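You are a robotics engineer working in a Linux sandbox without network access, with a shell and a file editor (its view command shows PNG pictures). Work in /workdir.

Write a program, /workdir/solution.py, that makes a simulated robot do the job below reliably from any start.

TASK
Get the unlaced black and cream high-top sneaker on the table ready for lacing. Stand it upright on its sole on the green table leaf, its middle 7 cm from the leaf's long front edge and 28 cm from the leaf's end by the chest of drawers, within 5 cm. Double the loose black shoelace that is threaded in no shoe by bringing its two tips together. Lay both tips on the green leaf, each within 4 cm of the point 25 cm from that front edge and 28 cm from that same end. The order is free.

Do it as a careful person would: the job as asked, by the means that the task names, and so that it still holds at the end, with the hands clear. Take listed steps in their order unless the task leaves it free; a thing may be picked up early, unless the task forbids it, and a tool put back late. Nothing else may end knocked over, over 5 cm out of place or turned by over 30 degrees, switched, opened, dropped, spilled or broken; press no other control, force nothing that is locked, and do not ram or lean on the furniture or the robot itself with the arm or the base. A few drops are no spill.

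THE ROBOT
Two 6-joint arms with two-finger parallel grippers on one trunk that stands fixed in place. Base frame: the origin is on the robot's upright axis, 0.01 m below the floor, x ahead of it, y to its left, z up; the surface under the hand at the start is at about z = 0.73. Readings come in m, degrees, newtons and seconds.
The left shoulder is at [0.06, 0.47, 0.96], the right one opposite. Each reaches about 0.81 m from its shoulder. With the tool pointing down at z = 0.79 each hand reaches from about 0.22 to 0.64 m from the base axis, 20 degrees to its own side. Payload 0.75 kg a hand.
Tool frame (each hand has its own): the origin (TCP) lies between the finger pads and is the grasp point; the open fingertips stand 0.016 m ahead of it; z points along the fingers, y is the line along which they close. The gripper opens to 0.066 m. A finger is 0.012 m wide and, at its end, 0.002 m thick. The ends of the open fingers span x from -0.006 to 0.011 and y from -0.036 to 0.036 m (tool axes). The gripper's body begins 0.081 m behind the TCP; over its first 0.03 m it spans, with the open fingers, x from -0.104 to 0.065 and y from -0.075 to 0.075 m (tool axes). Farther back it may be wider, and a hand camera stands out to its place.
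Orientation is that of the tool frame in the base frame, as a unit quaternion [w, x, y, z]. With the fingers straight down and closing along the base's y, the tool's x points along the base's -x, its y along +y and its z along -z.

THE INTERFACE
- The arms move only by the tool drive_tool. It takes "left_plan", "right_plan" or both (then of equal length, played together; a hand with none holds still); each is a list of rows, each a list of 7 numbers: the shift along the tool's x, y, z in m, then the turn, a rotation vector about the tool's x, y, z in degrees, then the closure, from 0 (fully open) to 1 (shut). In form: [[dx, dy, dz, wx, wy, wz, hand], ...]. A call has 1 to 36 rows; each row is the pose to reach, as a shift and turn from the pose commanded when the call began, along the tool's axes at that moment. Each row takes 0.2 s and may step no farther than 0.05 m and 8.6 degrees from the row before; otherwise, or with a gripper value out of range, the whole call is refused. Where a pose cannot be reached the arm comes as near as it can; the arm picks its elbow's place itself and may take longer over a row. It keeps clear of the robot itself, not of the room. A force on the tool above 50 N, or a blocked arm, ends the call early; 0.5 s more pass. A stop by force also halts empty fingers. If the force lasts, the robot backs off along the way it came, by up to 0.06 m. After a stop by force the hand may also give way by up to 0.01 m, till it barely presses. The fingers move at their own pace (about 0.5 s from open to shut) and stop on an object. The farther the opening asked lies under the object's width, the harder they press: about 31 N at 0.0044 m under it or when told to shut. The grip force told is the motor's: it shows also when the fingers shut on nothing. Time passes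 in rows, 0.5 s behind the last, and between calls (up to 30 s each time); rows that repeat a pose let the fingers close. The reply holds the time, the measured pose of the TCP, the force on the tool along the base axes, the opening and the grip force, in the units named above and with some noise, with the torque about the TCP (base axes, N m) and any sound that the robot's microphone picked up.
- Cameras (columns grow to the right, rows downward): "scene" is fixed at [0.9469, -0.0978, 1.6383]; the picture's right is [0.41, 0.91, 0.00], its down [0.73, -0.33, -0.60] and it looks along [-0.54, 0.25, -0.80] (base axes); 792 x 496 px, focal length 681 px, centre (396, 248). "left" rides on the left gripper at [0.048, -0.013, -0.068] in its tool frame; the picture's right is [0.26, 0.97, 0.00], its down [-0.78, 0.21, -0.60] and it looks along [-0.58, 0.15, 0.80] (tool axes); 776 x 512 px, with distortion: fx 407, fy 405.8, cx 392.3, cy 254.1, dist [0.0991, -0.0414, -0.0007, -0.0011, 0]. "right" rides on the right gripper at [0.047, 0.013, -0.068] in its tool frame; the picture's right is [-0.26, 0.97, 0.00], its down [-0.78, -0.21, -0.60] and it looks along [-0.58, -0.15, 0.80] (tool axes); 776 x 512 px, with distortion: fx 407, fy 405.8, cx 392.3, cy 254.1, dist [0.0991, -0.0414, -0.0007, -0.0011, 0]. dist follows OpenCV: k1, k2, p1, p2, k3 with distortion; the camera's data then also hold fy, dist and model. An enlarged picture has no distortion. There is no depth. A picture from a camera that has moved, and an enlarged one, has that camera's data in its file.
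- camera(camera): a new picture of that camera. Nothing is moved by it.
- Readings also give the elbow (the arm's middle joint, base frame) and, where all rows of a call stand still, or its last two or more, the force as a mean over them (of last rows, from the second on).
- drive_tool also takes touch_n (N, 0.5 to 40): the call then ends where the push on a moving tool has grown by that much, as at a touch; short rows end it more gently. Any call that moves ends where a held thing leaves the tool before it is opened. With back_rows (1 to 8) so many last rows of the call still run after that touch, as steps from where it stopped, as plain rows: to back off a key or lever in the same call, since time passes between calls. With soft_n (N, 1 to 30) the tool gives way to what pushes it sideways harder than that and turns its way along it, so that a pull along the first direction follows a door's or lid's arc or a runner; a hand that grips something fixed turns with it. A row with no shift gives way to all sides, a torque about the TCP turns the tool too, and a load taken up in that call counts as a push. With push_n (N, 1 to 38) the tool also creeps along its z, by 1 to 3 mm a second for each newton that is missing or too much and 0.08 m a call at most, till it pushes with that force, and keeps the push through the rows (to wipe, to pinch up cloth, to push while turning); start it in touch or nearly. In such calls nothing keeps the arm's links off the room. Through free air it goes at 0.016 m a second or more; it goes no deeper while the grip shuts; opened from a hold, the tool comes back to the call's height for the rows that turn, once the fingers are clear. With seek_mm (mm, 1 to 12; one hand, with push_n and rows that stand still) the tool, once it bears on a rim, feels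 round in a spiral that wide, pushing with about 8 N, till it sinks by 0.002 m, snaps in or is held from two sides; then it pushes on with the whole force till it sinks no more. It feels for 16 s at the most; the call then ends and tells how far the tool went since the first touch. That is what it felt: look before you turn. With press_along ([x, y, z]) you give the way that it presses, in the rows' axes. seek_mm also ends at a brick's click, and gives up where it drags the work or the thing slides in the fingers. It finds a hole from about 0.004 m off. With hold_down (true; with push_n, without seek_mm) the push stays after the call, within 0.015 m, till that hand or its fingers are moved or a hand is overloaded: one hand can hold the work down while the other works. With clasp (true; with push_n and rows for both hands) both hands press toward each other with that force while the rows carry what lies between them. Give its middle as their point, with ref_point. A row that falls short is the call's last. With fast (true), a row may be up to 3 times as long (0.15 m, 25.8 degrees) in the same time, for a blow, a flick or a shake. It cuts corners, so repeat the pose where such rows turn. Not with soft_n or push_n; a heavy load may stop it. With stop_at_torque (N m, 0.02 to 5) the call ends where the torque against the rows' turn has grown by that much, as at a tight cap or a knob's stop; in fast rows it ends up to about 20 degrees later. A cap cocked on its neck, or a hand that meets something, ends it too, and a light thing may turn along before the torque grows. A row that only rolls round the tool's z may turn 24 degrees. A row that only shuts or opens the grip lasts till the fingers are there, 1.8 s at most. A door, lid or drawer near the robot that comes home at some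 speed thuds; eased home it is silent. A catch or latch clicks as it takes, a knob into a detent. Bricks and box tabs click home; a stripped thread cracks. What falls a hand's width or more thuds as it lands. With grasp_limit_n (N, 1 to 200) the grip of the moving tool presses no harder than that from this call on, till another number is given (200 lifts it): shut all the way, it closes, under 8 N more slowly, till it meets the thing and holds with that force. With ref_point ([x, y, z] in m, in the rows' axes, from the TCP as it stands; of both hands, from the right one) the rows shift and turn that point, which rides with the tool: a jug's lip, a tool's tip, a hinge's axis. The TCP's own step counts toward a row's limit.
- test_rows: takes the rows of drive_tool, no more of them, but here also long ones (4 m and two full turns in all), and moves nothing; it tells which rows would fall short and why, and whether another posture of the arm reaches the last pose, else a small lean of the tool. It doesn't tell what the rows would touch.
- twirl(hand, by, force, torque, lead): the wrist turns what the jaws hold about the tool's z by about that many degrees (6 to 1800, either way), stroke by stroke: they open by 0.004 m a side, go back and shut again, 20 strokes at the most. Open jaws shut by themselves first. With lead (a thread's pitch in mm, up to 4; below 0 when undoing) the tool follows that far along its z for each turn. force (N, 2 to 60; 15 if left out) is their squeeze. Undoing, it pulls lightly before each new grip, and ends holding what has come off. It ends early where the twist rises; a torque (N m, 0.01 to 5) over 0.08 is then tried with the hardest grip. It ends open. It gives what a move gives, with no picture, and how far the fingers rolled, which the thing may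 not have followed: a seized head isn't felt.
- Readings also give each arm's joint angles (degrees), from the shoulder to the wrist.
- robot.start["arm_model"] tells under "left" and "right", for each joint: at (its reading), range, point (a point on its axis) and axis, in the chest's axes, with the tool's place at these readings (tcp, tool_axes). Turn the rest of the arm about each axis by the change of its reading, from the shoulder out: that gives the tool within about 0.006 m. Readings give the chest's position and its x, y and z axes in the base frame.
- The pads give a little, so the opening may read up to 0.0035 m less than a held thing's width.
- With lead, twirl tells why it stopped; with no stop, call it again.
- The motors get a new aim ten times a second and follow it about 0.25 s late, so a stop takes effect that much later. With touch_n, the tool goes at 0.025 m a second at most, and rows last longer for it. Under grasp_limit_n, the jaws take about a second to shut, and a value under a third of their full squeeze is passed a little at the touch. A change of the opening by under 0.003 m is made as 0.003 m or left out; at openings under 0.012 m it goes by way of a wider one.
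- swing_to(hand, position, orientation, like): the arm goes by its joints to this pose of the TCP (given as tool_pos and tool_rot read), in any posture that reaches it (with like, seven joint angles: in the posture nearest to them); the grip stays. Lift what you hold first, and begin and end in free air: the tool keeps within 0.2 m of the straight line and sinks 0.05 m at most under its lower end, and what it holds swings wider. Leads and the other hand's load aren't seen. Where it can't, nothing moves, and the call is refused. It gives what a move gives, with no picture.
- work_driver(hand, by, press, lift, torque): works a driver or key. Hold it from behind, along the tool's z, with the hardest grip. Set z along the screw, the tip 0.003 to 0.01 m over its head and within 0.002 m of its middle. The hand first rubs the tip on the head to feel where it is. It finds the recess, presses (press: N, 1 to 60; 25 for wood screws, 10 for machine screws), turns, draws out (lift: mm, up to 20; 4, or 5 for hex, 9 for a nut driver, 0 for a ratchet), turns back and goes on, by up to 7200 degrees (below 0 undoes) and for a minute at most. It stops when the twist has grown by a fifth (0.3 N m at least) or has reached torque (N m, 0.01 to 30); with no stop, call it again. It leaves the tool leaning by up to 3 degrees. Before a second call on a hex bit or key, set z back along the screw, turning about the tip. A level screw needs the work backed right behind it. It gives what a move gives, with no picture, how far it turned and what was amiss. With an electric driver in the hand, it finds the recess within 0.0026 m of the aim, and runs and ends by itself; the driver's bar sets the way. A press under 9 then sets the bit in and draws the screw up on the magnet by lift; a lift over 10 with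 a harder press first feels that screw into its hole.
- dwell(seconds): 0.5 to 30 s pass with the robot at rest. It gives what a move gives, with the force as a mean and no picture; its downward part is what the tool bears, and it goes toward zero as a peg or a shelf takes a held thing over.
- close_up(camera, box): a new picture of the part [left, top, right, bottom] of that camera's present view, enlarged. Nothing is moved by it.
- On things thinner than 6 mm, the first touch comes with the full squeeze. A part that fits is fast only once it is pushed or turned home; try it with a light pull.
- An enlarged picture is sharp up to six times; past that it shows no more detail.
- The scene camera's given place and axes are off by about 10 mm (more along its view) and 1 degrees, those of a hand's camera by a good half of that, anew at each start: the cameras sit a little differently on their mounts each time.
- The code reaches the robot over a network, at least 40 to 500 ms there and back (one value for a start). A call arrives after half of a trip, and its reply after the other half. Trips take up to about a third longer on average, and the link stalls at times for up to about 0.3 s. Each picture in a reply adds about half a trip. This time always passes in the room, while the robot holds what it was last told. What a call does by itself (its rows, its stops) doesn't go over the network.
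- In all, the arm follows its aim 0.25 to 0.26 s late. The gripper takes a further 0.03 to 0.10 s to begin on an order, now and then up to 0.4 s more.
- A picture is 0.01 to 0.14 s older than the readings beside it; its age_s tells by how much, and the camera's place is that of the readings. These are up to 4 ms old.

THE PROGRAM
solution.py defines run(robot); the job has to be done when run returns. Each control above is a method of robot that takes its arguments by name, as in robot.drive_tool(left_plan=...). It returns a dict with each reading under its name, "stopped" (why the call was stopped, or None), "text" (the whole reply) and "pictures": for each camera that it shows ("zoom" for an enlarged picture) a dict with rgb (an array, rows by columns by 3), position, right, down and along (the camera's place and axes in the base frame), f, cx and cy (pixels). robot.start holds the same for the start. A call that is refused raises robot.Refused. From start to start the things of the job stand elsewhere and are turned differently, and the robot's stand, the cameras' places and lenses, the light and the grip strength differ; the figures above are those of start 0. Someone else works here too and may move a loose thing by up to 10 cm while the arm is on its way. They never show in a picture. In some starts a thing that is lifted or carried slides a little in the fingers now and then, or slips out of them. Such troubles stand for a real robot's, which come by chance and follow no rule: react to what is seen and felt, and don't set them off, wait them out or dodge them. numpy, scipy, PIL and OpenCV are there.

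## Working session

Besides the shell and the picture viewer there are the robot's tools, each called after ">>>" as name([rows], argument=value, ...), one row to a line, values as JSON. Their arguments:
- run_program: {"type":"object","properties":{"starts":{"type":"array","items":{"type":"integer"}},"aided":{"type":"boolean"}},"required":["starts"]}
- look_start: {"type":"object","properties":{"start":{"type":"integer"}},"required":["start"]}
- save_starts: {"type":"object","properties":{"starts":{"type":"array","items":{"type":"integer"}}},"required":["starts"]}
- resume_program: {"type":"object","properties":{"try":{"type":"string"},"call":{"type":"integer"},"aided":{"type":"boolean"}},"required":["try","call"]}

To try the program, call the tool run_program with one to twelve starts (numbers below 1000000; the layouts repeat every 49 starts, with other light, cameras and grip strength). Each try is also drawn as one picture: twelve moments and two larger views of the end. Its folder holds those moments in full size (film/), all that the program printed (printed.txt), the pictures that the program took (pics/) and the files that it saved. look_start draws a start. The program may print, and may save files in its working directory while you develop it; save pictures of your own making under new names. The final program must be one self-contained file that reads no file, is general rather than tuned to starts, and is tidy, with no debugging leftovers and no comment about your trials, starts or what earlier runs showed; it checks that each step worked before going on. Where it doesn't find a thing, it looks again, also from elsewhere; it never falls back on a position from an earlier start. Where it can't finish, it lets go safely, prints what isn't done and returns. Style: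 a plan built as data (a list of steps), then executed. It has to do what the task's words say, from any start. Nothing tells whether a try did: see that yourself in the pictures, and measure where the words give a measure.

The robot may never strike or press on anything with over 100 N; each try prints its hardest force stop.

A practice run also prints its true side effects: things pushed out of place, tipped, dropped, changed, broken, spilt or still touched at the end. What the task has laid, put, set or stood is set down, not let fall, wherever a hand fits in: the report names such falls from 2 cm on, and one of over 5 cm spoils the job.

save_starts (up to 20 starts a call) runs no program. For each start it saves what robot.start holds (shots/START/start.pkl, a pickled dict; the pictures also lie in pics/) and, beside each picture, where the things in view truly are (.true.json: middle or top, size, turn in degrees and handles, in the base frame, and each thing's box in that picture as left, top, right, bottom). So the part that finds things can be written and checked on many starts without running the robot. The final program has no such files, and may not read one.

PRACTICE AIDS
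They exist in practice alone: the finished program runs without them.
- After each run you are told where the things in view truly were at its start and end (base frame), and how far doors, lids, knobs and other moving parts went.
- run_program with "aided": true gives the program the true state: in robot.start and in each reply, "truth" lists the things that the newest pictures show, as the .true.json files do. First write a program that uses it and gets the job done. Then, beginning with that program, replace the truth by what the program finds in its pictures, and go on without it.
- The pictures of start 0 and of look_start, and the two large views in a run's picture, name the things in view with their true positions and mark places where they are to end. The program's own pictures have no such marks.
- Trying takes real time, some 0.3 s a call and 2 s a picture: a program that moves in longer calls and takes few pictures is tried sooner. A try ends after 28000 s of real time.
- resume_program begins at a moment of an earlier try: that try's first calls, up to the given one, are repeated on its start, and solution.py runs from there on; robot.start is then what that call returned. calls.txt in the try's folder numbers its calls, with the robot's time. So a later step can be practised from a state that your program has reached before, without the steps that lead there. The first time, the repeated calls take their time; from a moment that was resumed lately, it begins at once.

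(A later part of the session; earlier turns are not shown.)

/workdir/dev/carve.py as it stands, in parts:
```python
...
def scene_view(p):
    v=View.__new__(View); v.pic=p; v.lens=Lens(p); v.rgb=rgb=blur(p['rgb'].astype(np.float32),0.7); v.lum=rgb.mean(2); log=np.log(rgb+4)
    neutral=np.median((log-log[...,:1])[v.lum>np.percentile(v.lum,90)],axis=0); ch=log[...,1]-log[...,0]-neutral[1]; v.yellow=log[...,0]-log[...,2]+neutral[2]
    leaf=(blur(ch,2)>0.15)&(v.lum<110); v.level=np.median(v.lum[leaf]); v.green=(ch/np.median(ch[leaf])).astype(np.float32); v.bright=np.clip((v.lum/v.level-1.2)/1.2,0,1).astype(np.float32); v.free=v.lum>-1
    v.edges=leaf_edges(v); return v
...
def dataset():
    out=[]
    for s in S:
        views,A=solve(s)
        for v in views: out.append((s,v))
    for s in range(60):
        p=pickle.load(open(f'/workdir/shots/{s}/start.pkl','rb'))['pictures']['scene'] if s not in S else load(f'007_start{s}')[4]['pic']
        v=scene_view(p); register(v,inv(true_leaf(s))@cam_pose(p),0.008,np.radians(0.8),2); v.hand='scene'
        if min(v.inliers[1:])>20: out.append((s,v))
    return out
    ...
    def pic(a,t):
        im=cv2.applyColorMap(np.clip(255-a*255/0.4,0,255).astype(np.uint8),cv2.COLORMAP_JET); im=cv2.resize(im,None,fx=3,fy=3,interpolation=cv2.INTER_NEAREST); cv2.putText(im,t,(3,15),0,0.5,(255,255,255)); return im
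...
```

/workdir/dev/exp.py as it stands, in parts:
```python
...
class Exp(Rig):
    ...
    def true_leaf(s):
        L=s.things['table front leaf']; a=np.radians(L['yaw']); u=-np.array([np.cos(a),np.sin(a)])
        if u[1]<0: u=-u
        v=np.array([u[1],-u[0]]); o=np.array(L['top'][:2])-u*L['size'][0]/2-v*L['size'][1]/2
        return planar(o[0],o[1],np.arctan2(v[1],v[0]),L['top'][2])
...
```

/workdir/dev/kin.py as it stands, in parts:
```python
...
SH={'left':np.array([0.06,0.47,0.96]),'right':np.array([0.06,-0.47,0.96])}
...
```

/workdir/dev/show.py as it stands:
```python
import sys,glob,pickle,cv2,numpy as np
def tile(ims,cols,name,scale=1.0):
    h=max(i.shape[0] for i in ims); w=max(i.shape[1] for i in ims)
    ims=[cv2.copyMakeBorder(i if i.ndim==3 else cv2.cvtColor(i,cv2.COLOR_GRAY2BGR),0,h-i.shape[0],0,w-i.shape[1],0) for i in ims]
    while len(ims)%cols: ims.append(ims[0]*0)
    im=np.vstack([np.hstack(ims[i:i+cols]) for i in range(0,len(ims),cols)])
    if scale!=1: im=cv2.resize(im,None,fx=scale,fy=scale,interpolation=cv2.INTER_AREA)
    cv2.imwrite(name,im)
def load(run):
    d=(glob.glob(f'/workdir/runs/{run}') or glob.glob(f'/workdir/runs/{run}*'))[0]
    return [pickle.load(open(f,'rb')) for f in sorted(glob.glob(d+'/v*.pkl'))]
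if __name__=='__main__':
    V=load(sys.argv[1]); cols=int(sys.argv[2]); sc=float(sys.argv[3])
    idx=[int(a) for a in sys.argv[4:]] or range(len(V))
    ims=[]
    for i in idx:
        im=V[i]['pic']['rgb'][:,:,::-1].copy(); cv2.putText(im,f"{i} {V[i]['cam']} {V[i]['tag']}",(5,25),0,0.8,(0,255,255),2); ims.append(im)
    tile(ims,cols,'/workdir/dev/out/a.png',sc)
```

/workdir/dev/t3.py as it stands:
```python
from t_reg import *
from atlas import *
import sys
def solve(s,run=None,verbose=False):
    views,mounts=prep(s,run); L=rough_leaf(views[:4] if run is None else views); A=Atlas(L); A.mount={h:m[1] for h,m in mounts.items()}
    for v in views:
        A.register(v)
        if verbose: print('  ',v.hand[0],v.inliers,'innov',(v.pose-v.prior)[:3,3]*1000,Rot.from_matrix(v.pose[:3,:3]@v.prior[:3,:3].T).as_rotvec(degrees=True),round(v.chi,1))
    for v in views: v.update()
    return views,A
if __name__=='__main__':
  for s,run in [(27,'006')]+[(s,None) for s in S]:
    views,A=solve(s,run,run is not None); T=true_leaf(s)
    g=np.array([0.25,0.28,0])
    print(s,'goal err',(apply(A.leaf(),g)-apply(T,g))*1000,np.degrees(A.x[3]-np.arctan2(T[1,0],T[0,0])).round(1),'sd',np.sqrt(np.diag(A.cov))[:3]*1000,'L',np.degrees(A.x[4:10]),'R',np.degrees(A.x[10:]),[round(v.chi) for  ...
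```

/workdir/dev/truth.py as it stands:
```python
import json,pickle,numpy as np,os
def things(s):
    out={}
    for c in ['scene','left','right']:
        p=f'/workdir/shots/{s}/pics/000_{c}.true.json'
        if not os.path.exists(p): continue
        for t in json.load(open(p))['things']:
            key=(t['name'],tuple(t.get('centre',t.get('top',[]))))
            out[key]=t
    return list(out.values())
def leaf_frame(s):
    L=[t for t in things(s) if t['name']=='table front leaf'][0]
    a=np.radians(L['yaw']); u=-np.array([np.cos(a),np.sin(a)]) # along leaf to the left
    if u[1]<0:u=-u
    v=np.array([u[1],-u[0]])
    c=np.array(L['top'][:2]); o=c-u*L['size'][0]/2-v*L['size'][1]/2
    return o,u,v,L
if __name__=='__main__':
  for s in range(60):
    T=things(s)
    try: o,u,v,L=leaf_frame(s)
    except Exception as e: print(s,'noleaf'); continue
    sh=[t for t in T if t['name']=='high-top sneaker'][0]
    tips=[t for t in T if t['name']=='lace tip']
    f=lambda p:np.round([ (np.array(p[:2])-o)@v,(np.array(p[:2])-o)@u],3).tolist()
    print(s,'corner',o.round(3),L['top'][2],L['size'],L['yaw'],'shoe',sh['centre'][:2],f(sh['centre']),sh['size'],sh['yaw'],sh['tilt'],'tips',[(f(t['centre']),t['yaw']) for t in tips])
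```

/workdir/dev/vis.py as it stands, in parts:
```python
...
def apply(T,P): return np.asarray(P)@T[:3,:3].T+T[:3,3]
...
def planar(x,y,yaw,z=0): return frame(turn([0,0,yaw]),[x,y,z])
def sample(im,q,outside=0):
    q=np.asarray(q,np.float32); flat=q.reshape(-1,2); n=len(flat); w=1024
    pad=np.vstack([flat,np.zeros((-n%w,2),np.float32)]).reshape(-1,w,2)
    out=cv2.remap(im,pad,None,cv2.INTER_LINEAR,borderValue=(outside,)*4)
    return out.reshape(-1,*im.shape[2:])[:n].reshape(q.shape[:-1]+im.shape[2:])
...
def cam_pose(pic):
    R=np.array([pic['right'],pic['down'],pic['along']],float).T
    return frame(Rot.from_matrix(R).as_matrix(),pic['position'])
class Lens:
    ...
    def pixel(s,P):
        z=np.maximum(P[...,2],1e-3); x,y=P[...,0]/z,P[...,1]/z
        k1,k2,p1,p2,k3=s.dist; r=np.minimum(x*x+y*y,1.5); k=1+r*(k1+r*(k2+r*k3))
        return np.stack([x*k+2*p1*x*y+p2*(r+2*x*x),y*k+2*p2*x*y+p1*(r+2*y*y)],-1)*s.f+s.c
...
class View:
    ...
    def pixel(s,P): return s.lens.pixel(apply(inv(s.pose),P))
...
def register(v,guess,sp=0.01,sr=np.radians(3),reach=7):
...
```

>>> run_program(starts=[0], aided=true)

```text
start 0: the program ran to its end; ended at 158 s after 91 calls; force stops 0; side effects: none; picture: runs/010_start0/film.png
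truly, at the start (base frame, m): high-top sneaker middle [0.531, 0.126, 0.805], turned -8.0 degrees; table front leaf top [0.327, 0.387, 0.73], turned -86.0 degrees; lace tip middle [0.468, 0.337, 0.731], turned 79.0 degrees; lace tip middle [0.487, -0.075, 0.731], turned 134.0 degrees; left-foot high-top tongue middle [0.534, 0.125, 0.818], turned to -0.6 degrees (shut -14.0, open 5.0); brass wire brush middle [0.611, 0.41, 0.734], turned 12.0 degrees; brass wire brush middle [0.606, 0.428, 0.743], turned 15.0 degrees; steel wire brush middle [0.607, 0.445, 0.734], turned 14.0 degrees; scrubbing brush middle [0.602, 0.471, 0.747], turned 13.0 degrees; shoelace middle [0.682, 0.176, 0.731]; toothbrush middle [0.576, 0.516, 0.768], turned 14.0 degrees; plastic tub middle [0.598, 0.555, 0.752], turned -82.0 degrees
truly, at the end (base frame, m): high-top sneaker middle [0.276, 0.062, 0.805], turned -88.0 degrees; table front leaf top [0.327, 0.387, 0.73], turned -86.0 degrees; lace tip middle [0.464, 0.096, 0.731], turned 145.0 degrees; lace tip middle [0.487, -0.075, 0.731], turned 133.0 degrees; left-foot high-top tongue middle [0.276, 0.059, 0.818], turned to -1.2 degrees (shut -14.0, open 5.0)
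truly, parts that move: left-foot high-top tongue turns from -14 (shut) to 5 (open) degrees: -0.6 at the start, -1.2 to -0.6 on the way, -1.2 at the end
0.299 0.029] 134.0
tip [0.277 0.125 0.001] 129.0
  shift [0.263 0.3   0.022] stopped in row 7 (left hand): the force on the tool changed by as much as was asked; the commanded pose now lies on the row's line, as far along as the tool got [-3.8, 2.5, -1.0] None [-0.27, -0.29, 0.08] 0.0016 31.2
  shift [0.262 0.301 0.022] None [2.1, -0.7, 0.1] [-0.62, 1.15, -0.65] [0.19, 0.35, 0.0] 0.0136 0.1
  shift [0.261 0.303 0.085] None [-3.4, 0.4, -9.4] None [-0.14, -0.3, 0.02] 0.0136 0.0
  shift [0.262 0.302 0.095] None [4.2, -3.7, -7.3] None [0.07, 0.23, -0.02] 0.0658 0.0
tip [0.266 0.298 0.001] 141.0
tip [0.277 0.125 0.001] 129.0
(array([ 40.794,  66.476,  38.945,   0.   ,  74.579, -92.894]), np.float64(0.588367824073644))
  at [-0.598 -2.888 -5.76 ] [-0.484  0.595 -0.618] None [-6.7, -7.0, 3.0] 0.066
  at [-0.884 -2.769 -4.581] [-0.336  0.526 -0.542] None [2.6, 1.4, 5.8] 0.066
   err [-1.302 -2.668 -4.355] [-0.544  0.436 -0.152]
  at [-1.334 -1.773 -6.065] [-0.209  0.311 -0.054] None [10.8, 8.1, 1.3] 0.0329
  shift [0.289 0.106 0.027] stopped in row 4 (right hand): the force on the tool changed by as much as was asked; the commanded pose now lies on the row's line, as far along as the tool got [-10.1, -7.6, -1.6] None [0.2, -0.24, -0.01] 0.0329 0.1
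  shift [0.289 0.106 0.027] None [-5.0, -3.7, -2.2] [-4.24, -3.46, -2.42] [0.13, 0.0, -0.04] 0.0329 0.0
  shift [0.29  0.107 0.027] None [-4.9, -4.6, -2.8] [0.31, 0.37, -2.63] [0.33, -0.26, -0.01] 0.0 24.3
  shift [0.287 0.104 0.064] None [-1.7, -1.8, -8.8] [-1.15, -1.5, -8.63] [0.4, -0.3, -0.03] 0.0 24.6
tip [0.266 0.298 0.001] 141.0
tip [0.277 0.125 0.001] 129.0
(array([  53.286,   69.626,   36.246,    0.847,   49.138, -131.672]), np.float64(0.5916116858676149))
   err [ 2.507 -4.353 12.813] [-0.473 -0.078 -0.408]
  at [-0.257 -1.925 -0.914] [-0.499  0.151 -0.139] None [-16.7, -22.8, 5.4] 0.0
tip [0.266 0.298 0.001] 141.0
tip [0.277 0.125 0.001] 129.0
  shift [0.262 0.269 0.018] stopped in row 8 (right hand): the force on the tool changed by as much as was asked; the commanded pose now lies on the row's line, as far along as the tool got [-15.0, -22.1, 2.6] None [0.31, -0.34, 0.03] 0.0 24.1
  shift [0.262 0.271 0.019] None [7.3, 11.5, 0.9] [5.69, 8.63, 0.74] [-0.15, 0.11, 0.02] 0.0129 0.1
  shift [0.257 0.266 0.072] None [-0.7, -0.4, -8.3] None [0.29, -0.31, 0.0] 0.0131 0.2
  shift [0.261 0.271 0.18 ] None [-5.5, -7.4, 1.0] None [0.23, -0.24, -0.03] 0.066 0.0
tip [0.266 0.298 0.001] 141.0
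tip [0.277 0.125 0.001] 129.0
```

```bash
cd /workdir; cut -c1-200 runs/010_start0/printed.txt | sed -n 17,36p; python3 dev/show.py 010 3 0.75 13 14 15 17 20 21 24 26 35
```

```text
[{'name': 'lace tip', 'centre': [0.468, 0.337, 0.731], 'size': [0.022, 0.003, 0.003], 'yaw': 79.0, 'tilt': 2, 'foot_top_z': [0.73, 0.733]}, {'name': 'lace tip', 'centre': [0.487, -0.075, 0.731], 'size
tip [0.287 0.538 0.001] 75.0
tip [0.277 0.125 0.001] 130.0
(array([-18.348,  36.002, 101.873,   0.   ,  42.125, -98.048]), np.float64(0.42634596630526145))
  at [-6.358  0.54  -4.481] [0.434 0.987 0.152] None [-15.1, 4.3, 0.7] 0.066
  at [-1.262 -0.964 -0.659] [ 0.037  0.416 -0.169] None [3.5, -2.1, 6.3] 0.066
   err [-0.183 -0.978 -0.457] [ 0.04   0.457 -0.089]
  at [-1.599  1.154 -2.723] [ 0.214  0.274 -0.251] None [6.7, -3.1, 2.8] 0.0329
  shift [0.284 0.533 0.016] stopped in row 7 (left hand): the force on the tool changed by as much as was asked; the commanded pose now lies on the row's line, as far along as the tool got [-4.0, -0.2
  shift [0.284 0.533 0.016] None [-3.7, -0.2, 4.1] [-3.62, 0.73, 2.95] [-0.17, -0.48, -0.05] 0.0329 0.0
  shift [0.284 0.533 0.016] None [-4.4, 0.5, 1.0] [-3.03, 0.98, 0.12] [-0.09, -0.36, -0.07] 0.0018 31.1
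  shift [0.28  0.535 0.054] None [2.5, -0.2, -8.5] [1.81, -0.27, -9.19] [-0.16, -0.35, 0.01] 0.0016 30.5
tip [0.281 0.54  0.038] 76.0
tip [0.277 0.125 0.001] 129.0
(array([-42.922,  43.779,  90.346,  -2.274,  20.903, 179.335]), np.float64(0.467421207201372))
   err [-1.258 16.758  1.222] [ 1.302  0.771 -3.423]
  at [ 0.38  10.894 -0.161] [ 0.238  1.012 -2.579] None [-11.9, 11.3, 5.4] 0.0016
tip [0.265 0.299 0.029] 134.0
tip [0.277 0.125 0.001] 129.0
  shift [0.263 0.3   0.022] stopped in row 7 (left hand): the force on the tool changed by as much as was asked; the commanded pose now lies on the row's line, as far along as the tool got [-3.8, 2.5,
```

View /workdir/dev/out/a.png

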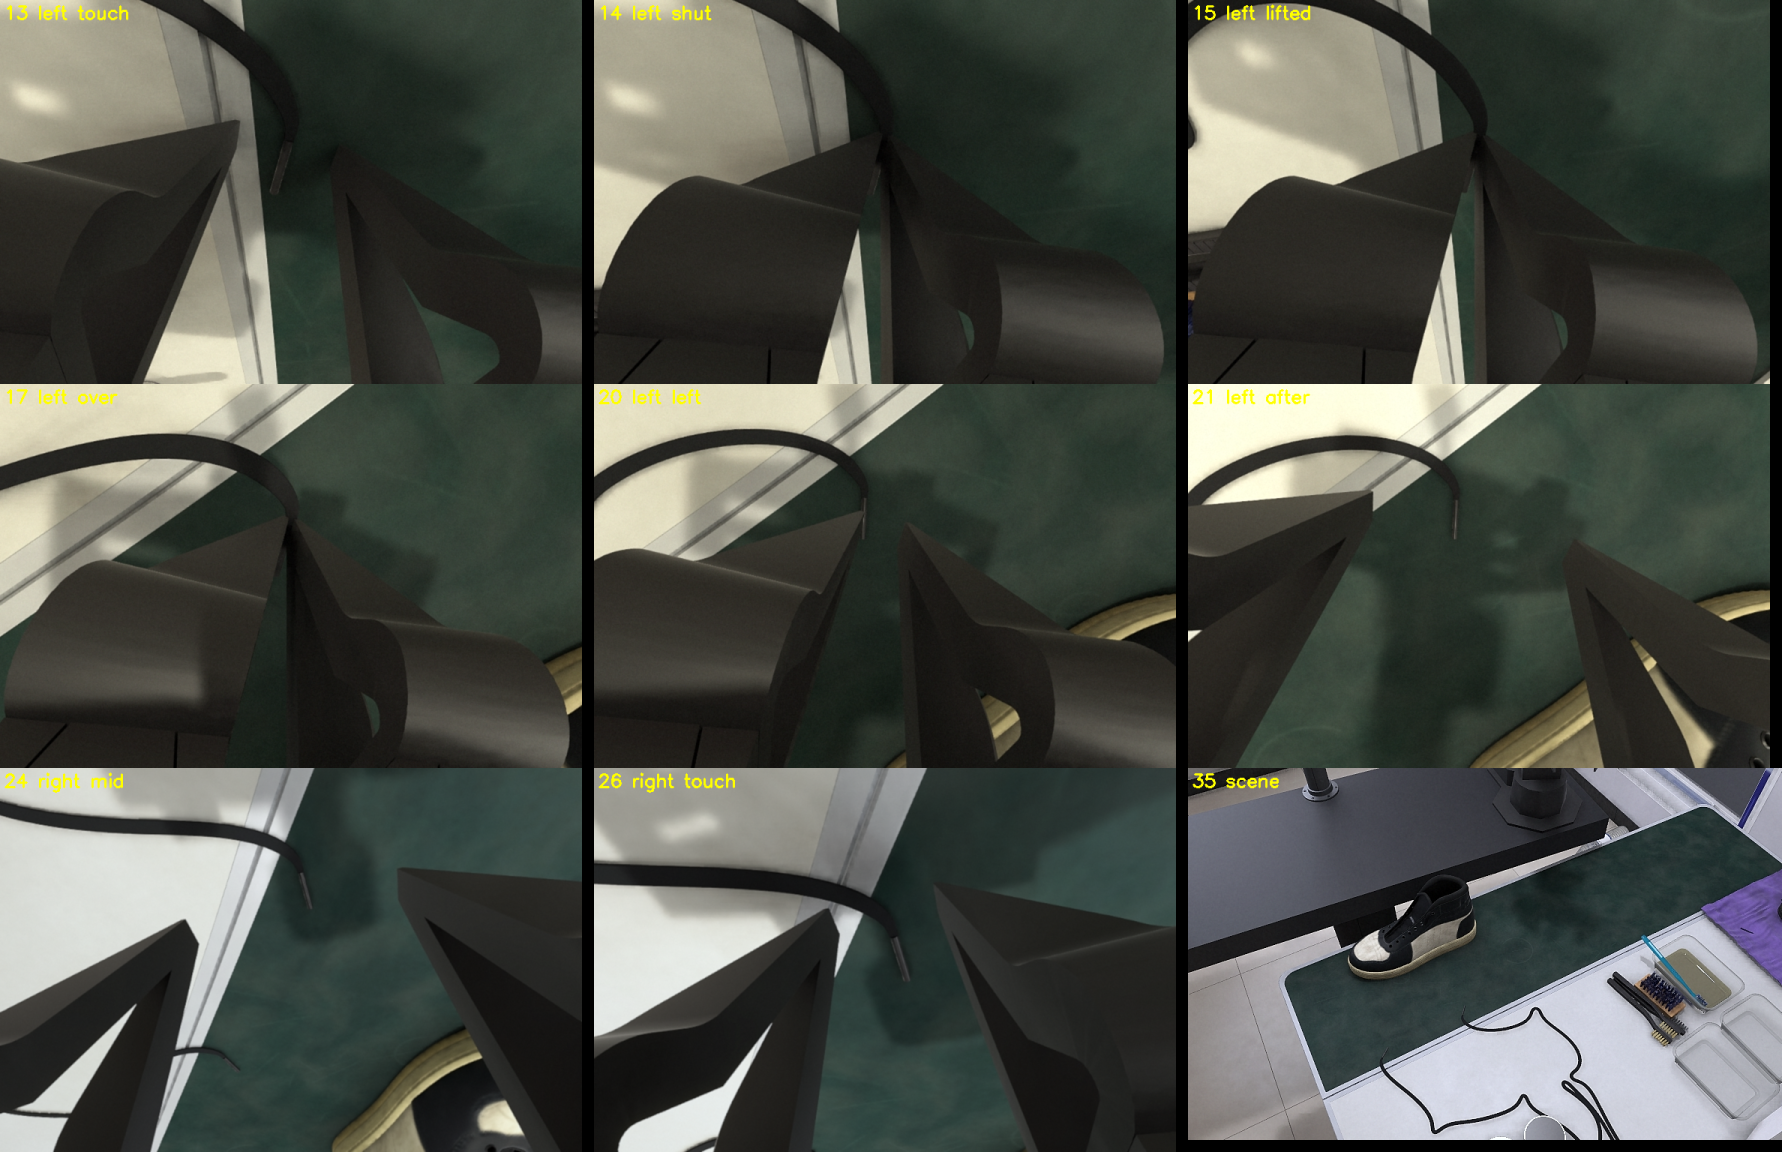

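```bash
cd /workdir/dev; cat > t6.py <<'E'
from t3 import *
from truth import things
np.set_printoptions(precision=3,suppress=True,linewidth=200)
d=pickle.load(open('/workdir/shots/0/start.pkl','rb'))
for h in ('left','right'): print([(j['range']) for j in d['arm_model'][h]['joints']] if 'joints' in d['arm_model'][h] else d['arm_model'][h])
import kin
for s in range(49):
    L=true_leaf(s); t=[t for t in things(s) if t['name']=='high-top sneaker'][0]
    Sh=planar(t['centre'][0],t['centre'][1],np.radians(t['yaw']),t['foot_top_z'][0]); c=apply(Sh,[-0.083,0,0.12])
    g=apply(L,[0.25,0.28,0])
    print(s,'front x',apply(L,[[0,0.15,0],[0,0.41,0]])[:,0],'collar',[round(float(np.linalg.norm((c-kin.SH[h])[:2])),2) for h in ('left','right')],'goal',[round(float(np.linalg.norm((g-kin.SH[h])[:2])),2) for h in ('left','right')],'yaw',round(t['yaw']-np.degrees(np.arctan2(L[1,0],L[0,0]))))
E
python3 t6.py
```

```text
{'at': [35.82, 8.31, 0.0, 101.5, 0.05, 70.95, 35.69], 'range': [[-175.0, 175.0], [-104.0, 70.0], [0.0, 0.0], [2.0, 178.0], [-175.0, 175.0], [-105.0, 126.0], [-175.0, 175.0]], 'point': [[0.06, 0.47, -0.0481], [0.06, 0.47, 0.0], [0.06, 0.47, 0.0], [0.1429, 0.4101, 0.2882], [0.2955, 0.3, 0.2204], [0.3718, 0.2449, 0.1866], [0.3706, 0.2457, 0.0818]], 'axis': [[0.0, 0.0, -1.0], [0.5852, 0.8109, 0.0], [0.0, 0.0, 0.0], [0.5852, 0.8109, 0.0], [-0.7629, 0.5506, 0.339], [0.585, 0.811, -0.0008], [0.0112, -0.0071, 0.9999]], 'slides': [False, False, False, False, False, False, False], 'tcp': [0.3696, 0.2464, -0.0132], 'tool_axes': [[-0.9999, 0.0011, 0.0104], [0.0012, 1.0, 0.0071], [-0.0104, 0.0071, -0.9999]]}
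{'at': [62.47, 30.22, 0.0, 49.61, 0.05, 100.99, 62.44], 'range': [[-175.0, 175.0], [-104.0, 70.0], [0.0, 0.0], [2.0, 178.0], [-175.0, 175.0], [-105.0, 126.0], [-175.0, 175.0]], 'point': [[0.06, -0.47, -0.048], [0.06, -0.47, 0.0], [0.06, -0.47, 0.0], [0.1536, -0.2905, 0.2293], [0.2445, -0.1159, 0.2646], [0.29, -0.0286, 0.2822], [0.2893, -0.0299, 0.1775]], 'axis': [[0.0, 0.0, 1.0], [-0.8868, 0.4622, 0.0], [0.0, 0.0, 0.0], [-0.8868, 0.4622, 0.0], [0.4549, 0.8729, 0.1766], [-0.8869, 0.462, 0.0009], [-0.0074, -0.0123, -0.9999]], 'slides': [False, False, False, False, False, False, False], 'tcp': [0.2886, -0.0311, 0.0825], 'tool_axes': [[-1.0, 0.0001, 0.0066], [0.0001, 0.9999, -0.0123], [-0.0066, -0.0123, -0.9999]]}
0 front x [0.209 0.19 ] collar [0.51, 0.72] goal [0.55, 0.67] yaw -12
1 front x [0.234 0.247] collar [0.82, 0.69] goal [0.64, 0.64] yaw 175
2 front x [0.165 0.175] collar [0.75, 0.6] goal [0.58, 0.6] yaw -177
3 front x [0.149 0.159] collar [0.82, 0.47] goal [0.57, 0.59] yaw 88
4 front x [0.19  0.208] collar [0.84, 0.56] goal [0.61, 0.61] yaw 97
5 front x [0.157 0.17 ] collar [0.67, 0.68] goal [0.57, 0.61] yaw -173
6 front x [0.137 0.155] collar [0.7, 0.67] goal [0.58, 0.58] yaw -95
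7 front x [0.23  0.252] collar [0.77, 0.72] goal [0.62, 0.65] yaw -112
8 front x [0.18  0.171] collar [0.71, 0.59] goal [0.58, 0.61] yaw 85
9 front x [0.19 0.2 ] collar [0.67, 0.64] goal [0.56, 0.66] yaw -57
10 front x [0.169 0.164] collar [0.65, 0.68] goal [0.56, 0.62] yaw -99
11 front x [0.231 0.212] collar [0.75, 0.74] goal [0.59, 0.66] yaw -176
12 front x [0.215 0.22 ] collar [0.63, 0.76] goal [0.61, 0.63] yaw -128
13 front x [0.2   0.222] collar [0.75, 0.58] goal [0.62, 0.61] yaw 59
14 front x [0.221 0.234] collar [0.56, 0.7] goal [0.59, 0.67] yaw -15
15 front x [0.217 0.198] collar [0.88, 0.57] goal [0.6, 0.63] yaw 88
16 front x [0.218 0.19 ] collar [0.61, 0.63] goal [0.53, 0.7] yaw 26
17 front x [0.38  0.206] collar [0.71, 0.81] goal [0.61, 0.65] yaw 86
18 front x [0.203 0.225] collar [0.8, 0.64] goal [0.66, 0.58] yaw 125
19 front x [0.245 0.213] collar [0.71, 0.73] goal [0.56, 0.7] yaw 89
20 front x [0.214 0.2  ] collar [0.71, 0.74] goal [0.59, 0.64] yaw 142
21 front x [0.151 0.156] collar [0.56, 0.73] goal [0.56, 0.6] yaw -84
22 front x [0.198 0.198] collar [0.78, 0.66] goal [0.59, 0.63] yaw 105
23 front x [0.212 0.212] collar [0.65, 0.66] goal [0.58, 0.66] yaw 53
24 front x [0.156 0.183] collar [0.8, 0.58] goal [0.63, 0.55] yaw 90
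25 front x [0.167 0.185] collar [0.71, 0.6] goal [0.6, 0.59] yaw 105
26 front x [0.159 0.154] collar [0.67, 0.65] goal [0.58, 0.59] yaw -87
27 front x [0.178 0.191] collar [0.62, 0.7] goal [0.56, 0.65] yaw -71
28 front x [0.184 0.161] collar [0.78, 0.64] goal [0.57, 0.62] yaw 103
29 front x [0.202 0.183] collar [0.7, 0.72] goal [0.58, 0.63] yaw 81
30 front x [0.186 0.186] collar [0.69, 0.69] goal [0.6, 0.6] yaw -149
31 front x [0.205 0.223] collar [0.73, 0.56] goal [0.66, 0.58] yaw 0
32 front x [0.208 0.199] collar [0.61, 0.79] goal [0.55, 0.68] yaw -118
33 front x [0.238 0.224] collar [0.64, 0.64] goal [0.62, 0.64] yaw -32
34 front x [0.167 0.194] collar [0.78, 0.47] goal [0.63, 0.56] yaw 50
35 front x [0.206 0.201] collar [0.63, 0.83] goal [0.57, 0.66] yaw -127
36 front x [0.208 0.221] collar [0.72, 0.73] goal [0.61, 0.63] yaw -149
37 front x [0.214 0.236] collar [0.8, 0.62] goal [0.66, 0.6] yaw -88
38 front x [0.191 0.201] collar [0.84, 0.59] goal [0.62, 0.6] yaw 86
39 front x [0.246 0.232] collar [0.59, 0.81] goal [0.61, 0.66] yaw -71
40 front x [0.199 0.212] collar [0.84, 0.6] goal [0.62, 0.61] yaw 91
41 front x [0.167 0.148] collar [0.7, 0.65] goal [0.55, 0.61] yaw 93
42 front x [0.195 0.205] collar [0.68, 0.62] goal [0.6, 0.62] yaw 69
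43 front x [0.166 0.138] collar [0.56, 0.76] goal [0.52, 0.65] yaw -88
44 front x [0.187 0.214] collar [0.77, 0.56] goal [0.6, 0.62] yaw 87
45 front x [0.156 0.137] collar [0.72, 0.58] goal [0.53, 0.63] yaw 81
46 front x [0.17 0.18] collar [0.6, 0.84] goal [0.56, 0.64] yaw -105
47 front x [0.14  0.171] collar [0.81, 0.59] goal [0.65, 0.52] yaw 99
48 front x [0.214 0.205] collar [0.75, 0.68] goal [0.61, 0.63] yaw 174
```

```bash
cd /workdir/dev; cat > t7.py <<'E'
from carve import *
ims=[]
def draw(v,L,tag):
    im=(255*(v.pic['rgb'][:,:,::-1]/255.)**0.6).astype(np.uint8).copy()
    for x,z,c in ((0.16,0.833,(0,0,255)),(0.16,0.79,(0,255,0)),(0.13,0.833,(255,0,0)),(0.13,0.79,(255,255,0))):
        P=apply(inv(L),np.c_[np.full(60,x),np.linspace(-0.6,0.6,60),np.full(60,z)]); Q=apply(inv(v.pose),P)
        for q in v.pixel(P)[Q[:,2]>0.1].astype(int): cv2.circle(im,tuple(map(int,q)),1,c,-1)
    cv2.putText(im,tag,(5,25),0,0.8,(0,255,255),2); ims.append(im)
for s in (0,1,4,9):
    v=scene_view(load(f'007_start{s}')[4]['pic']); register(v,inv(true_leaf(s))@cam_pose(v.pic),0.008,np.radians(0.8),2); draw(v,true_leaf(s),str(s))
for s in (0,3):
    views,A=solve(s); draw(views[0],true_leaf(s),str(s))
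tile(ims,2,'out/a.png',1.0)
E
python3 t7.py
```

```text
(no output)
```

View /workdir/dev/out/a.png

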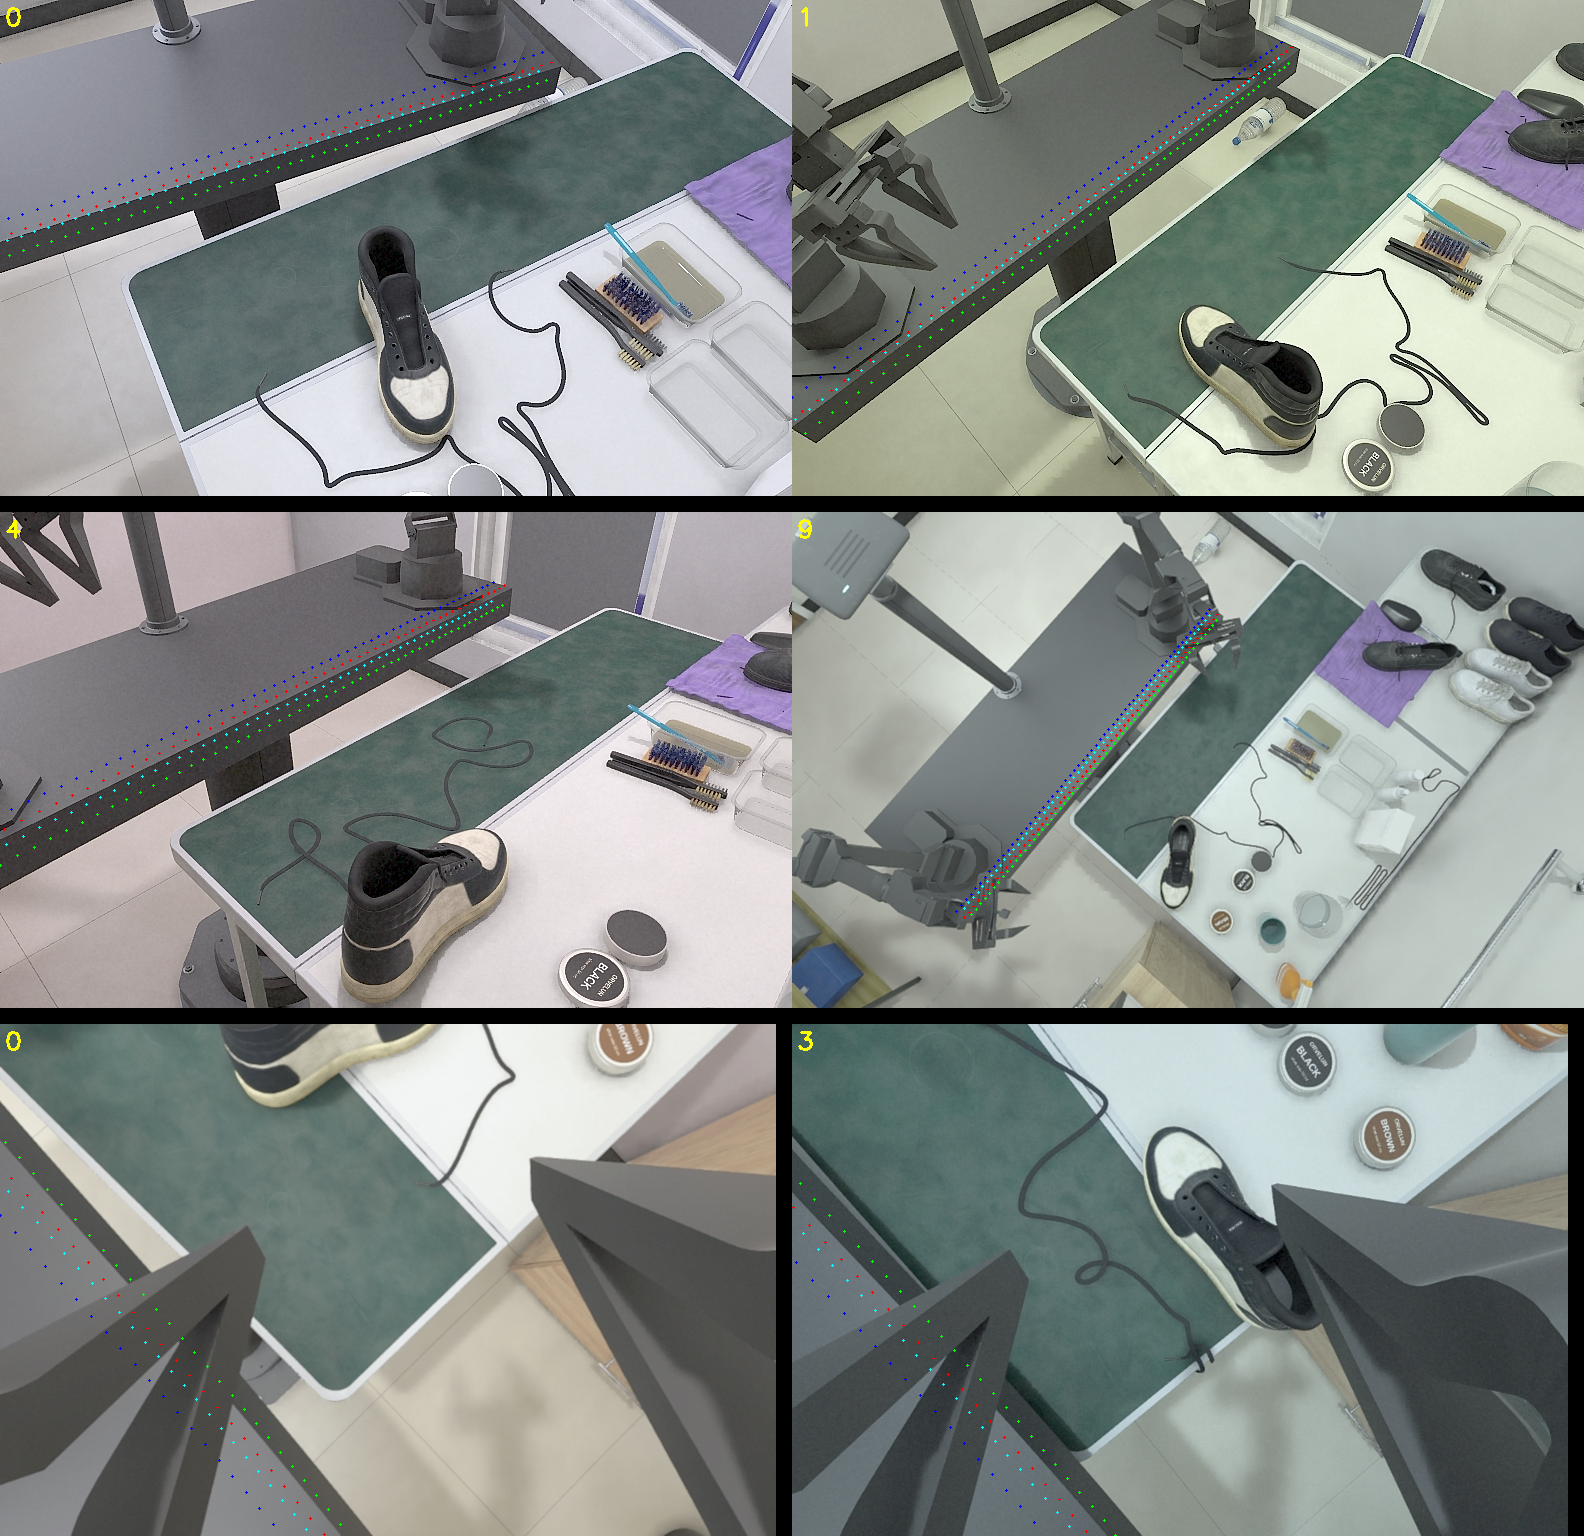

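```bash
cd /workdir/dev; cat > t8.py <<'E'
from carve import *
r=0.0022
U,V=np.meshgrid(np.arange(0.72,-0.06,-r),np.arange(0.62,-0.02,-r)); P=np.stack([V,U,0*U],-1)
px=lambda v,u:(int((0.72-u)/r),int((0.62-v)/r))
ims=[]
for s in range(int(sys.argv[1]),int(sys.argv[2])):
    p=pickle.load(open(f'/workdir/shots/{s}/start.pkl','rb'))['pictures']['scene'] if s not in S else load(f'007_start{s}')[4]['pic']
    v=scene_view(p); register(v,inv(true_leaf(s))@cam_pose(p),0.008,np.radians(0.8),2)
    im=(255*(sample(p['rgb'],v.pixel(P))[:,:,::-1]/255.)**0.55).astype(np.uint8).copy()
    fx=apply(true_leaf(s),[0,0.28,0])[0]; gv=max(0.075,0.24-fx)
    cv2.rectangle(im,px(gv+0.053,0.424),px(gv-0.053,0.136),(0,255,255)); cv2.circle(im,px(0.25,0.28),3,(0,255,255))
    for t in things(s):
        if t['name']=='lace tip': q=apply(inv(true_leaf(s)),t['centre']); cv2.circle(im,px(*q[:2]),8,(0,0,255))
    cv2.putText(im,str(s),(5,20),0,0.7,(0,0,255),2); ims.append(im)
tile(ims,5,'out/a.png')
E
python3 t8.py 0 25
```

```text
(no output)
```

View /workdir/dev/out/a.png

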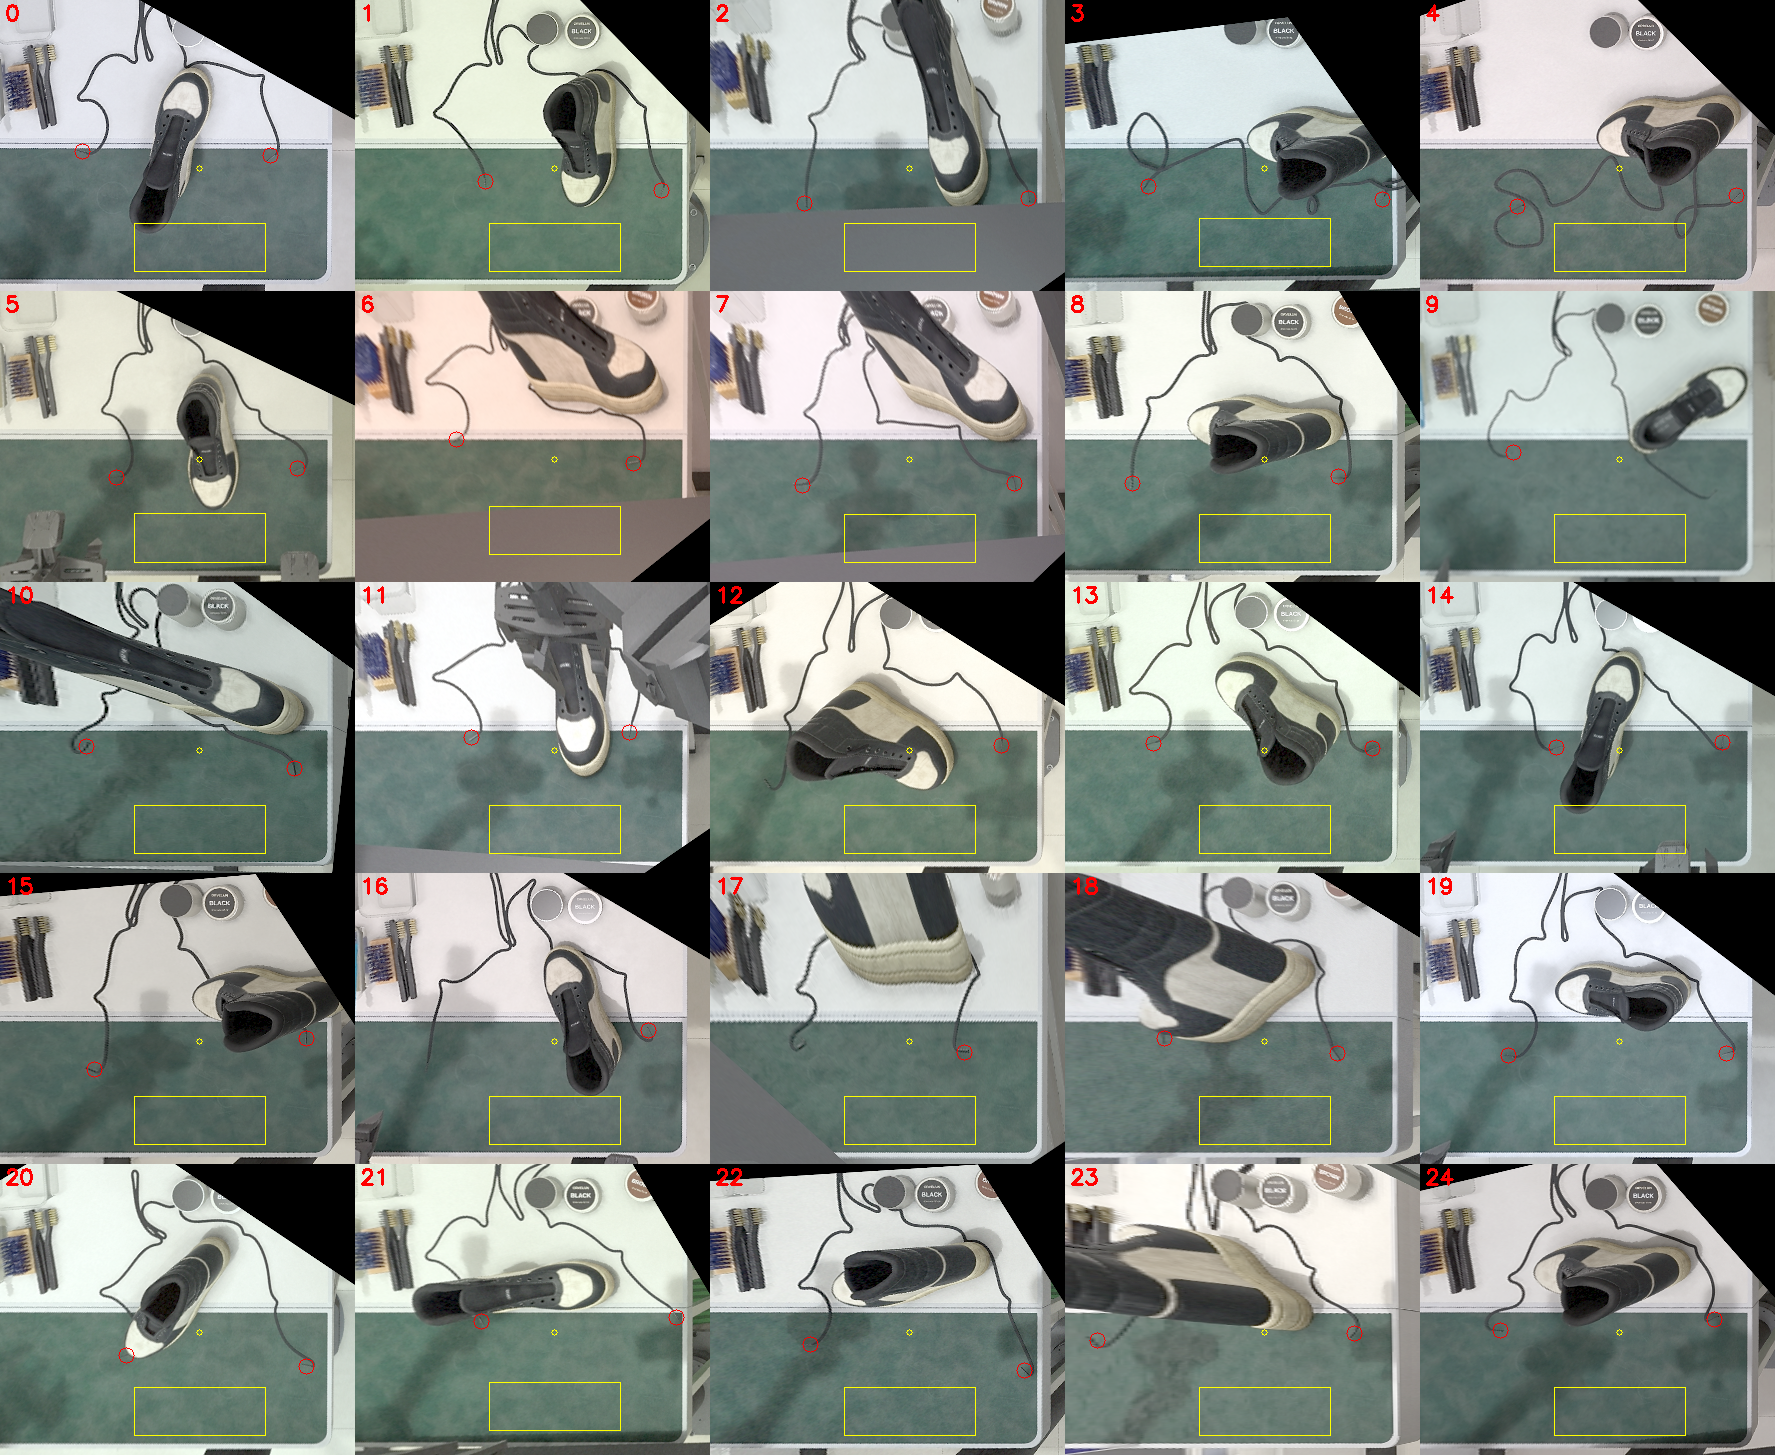

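```bash
cd /workdir/dev; python3 t8.py 25 49
```

```text
(no output)
```

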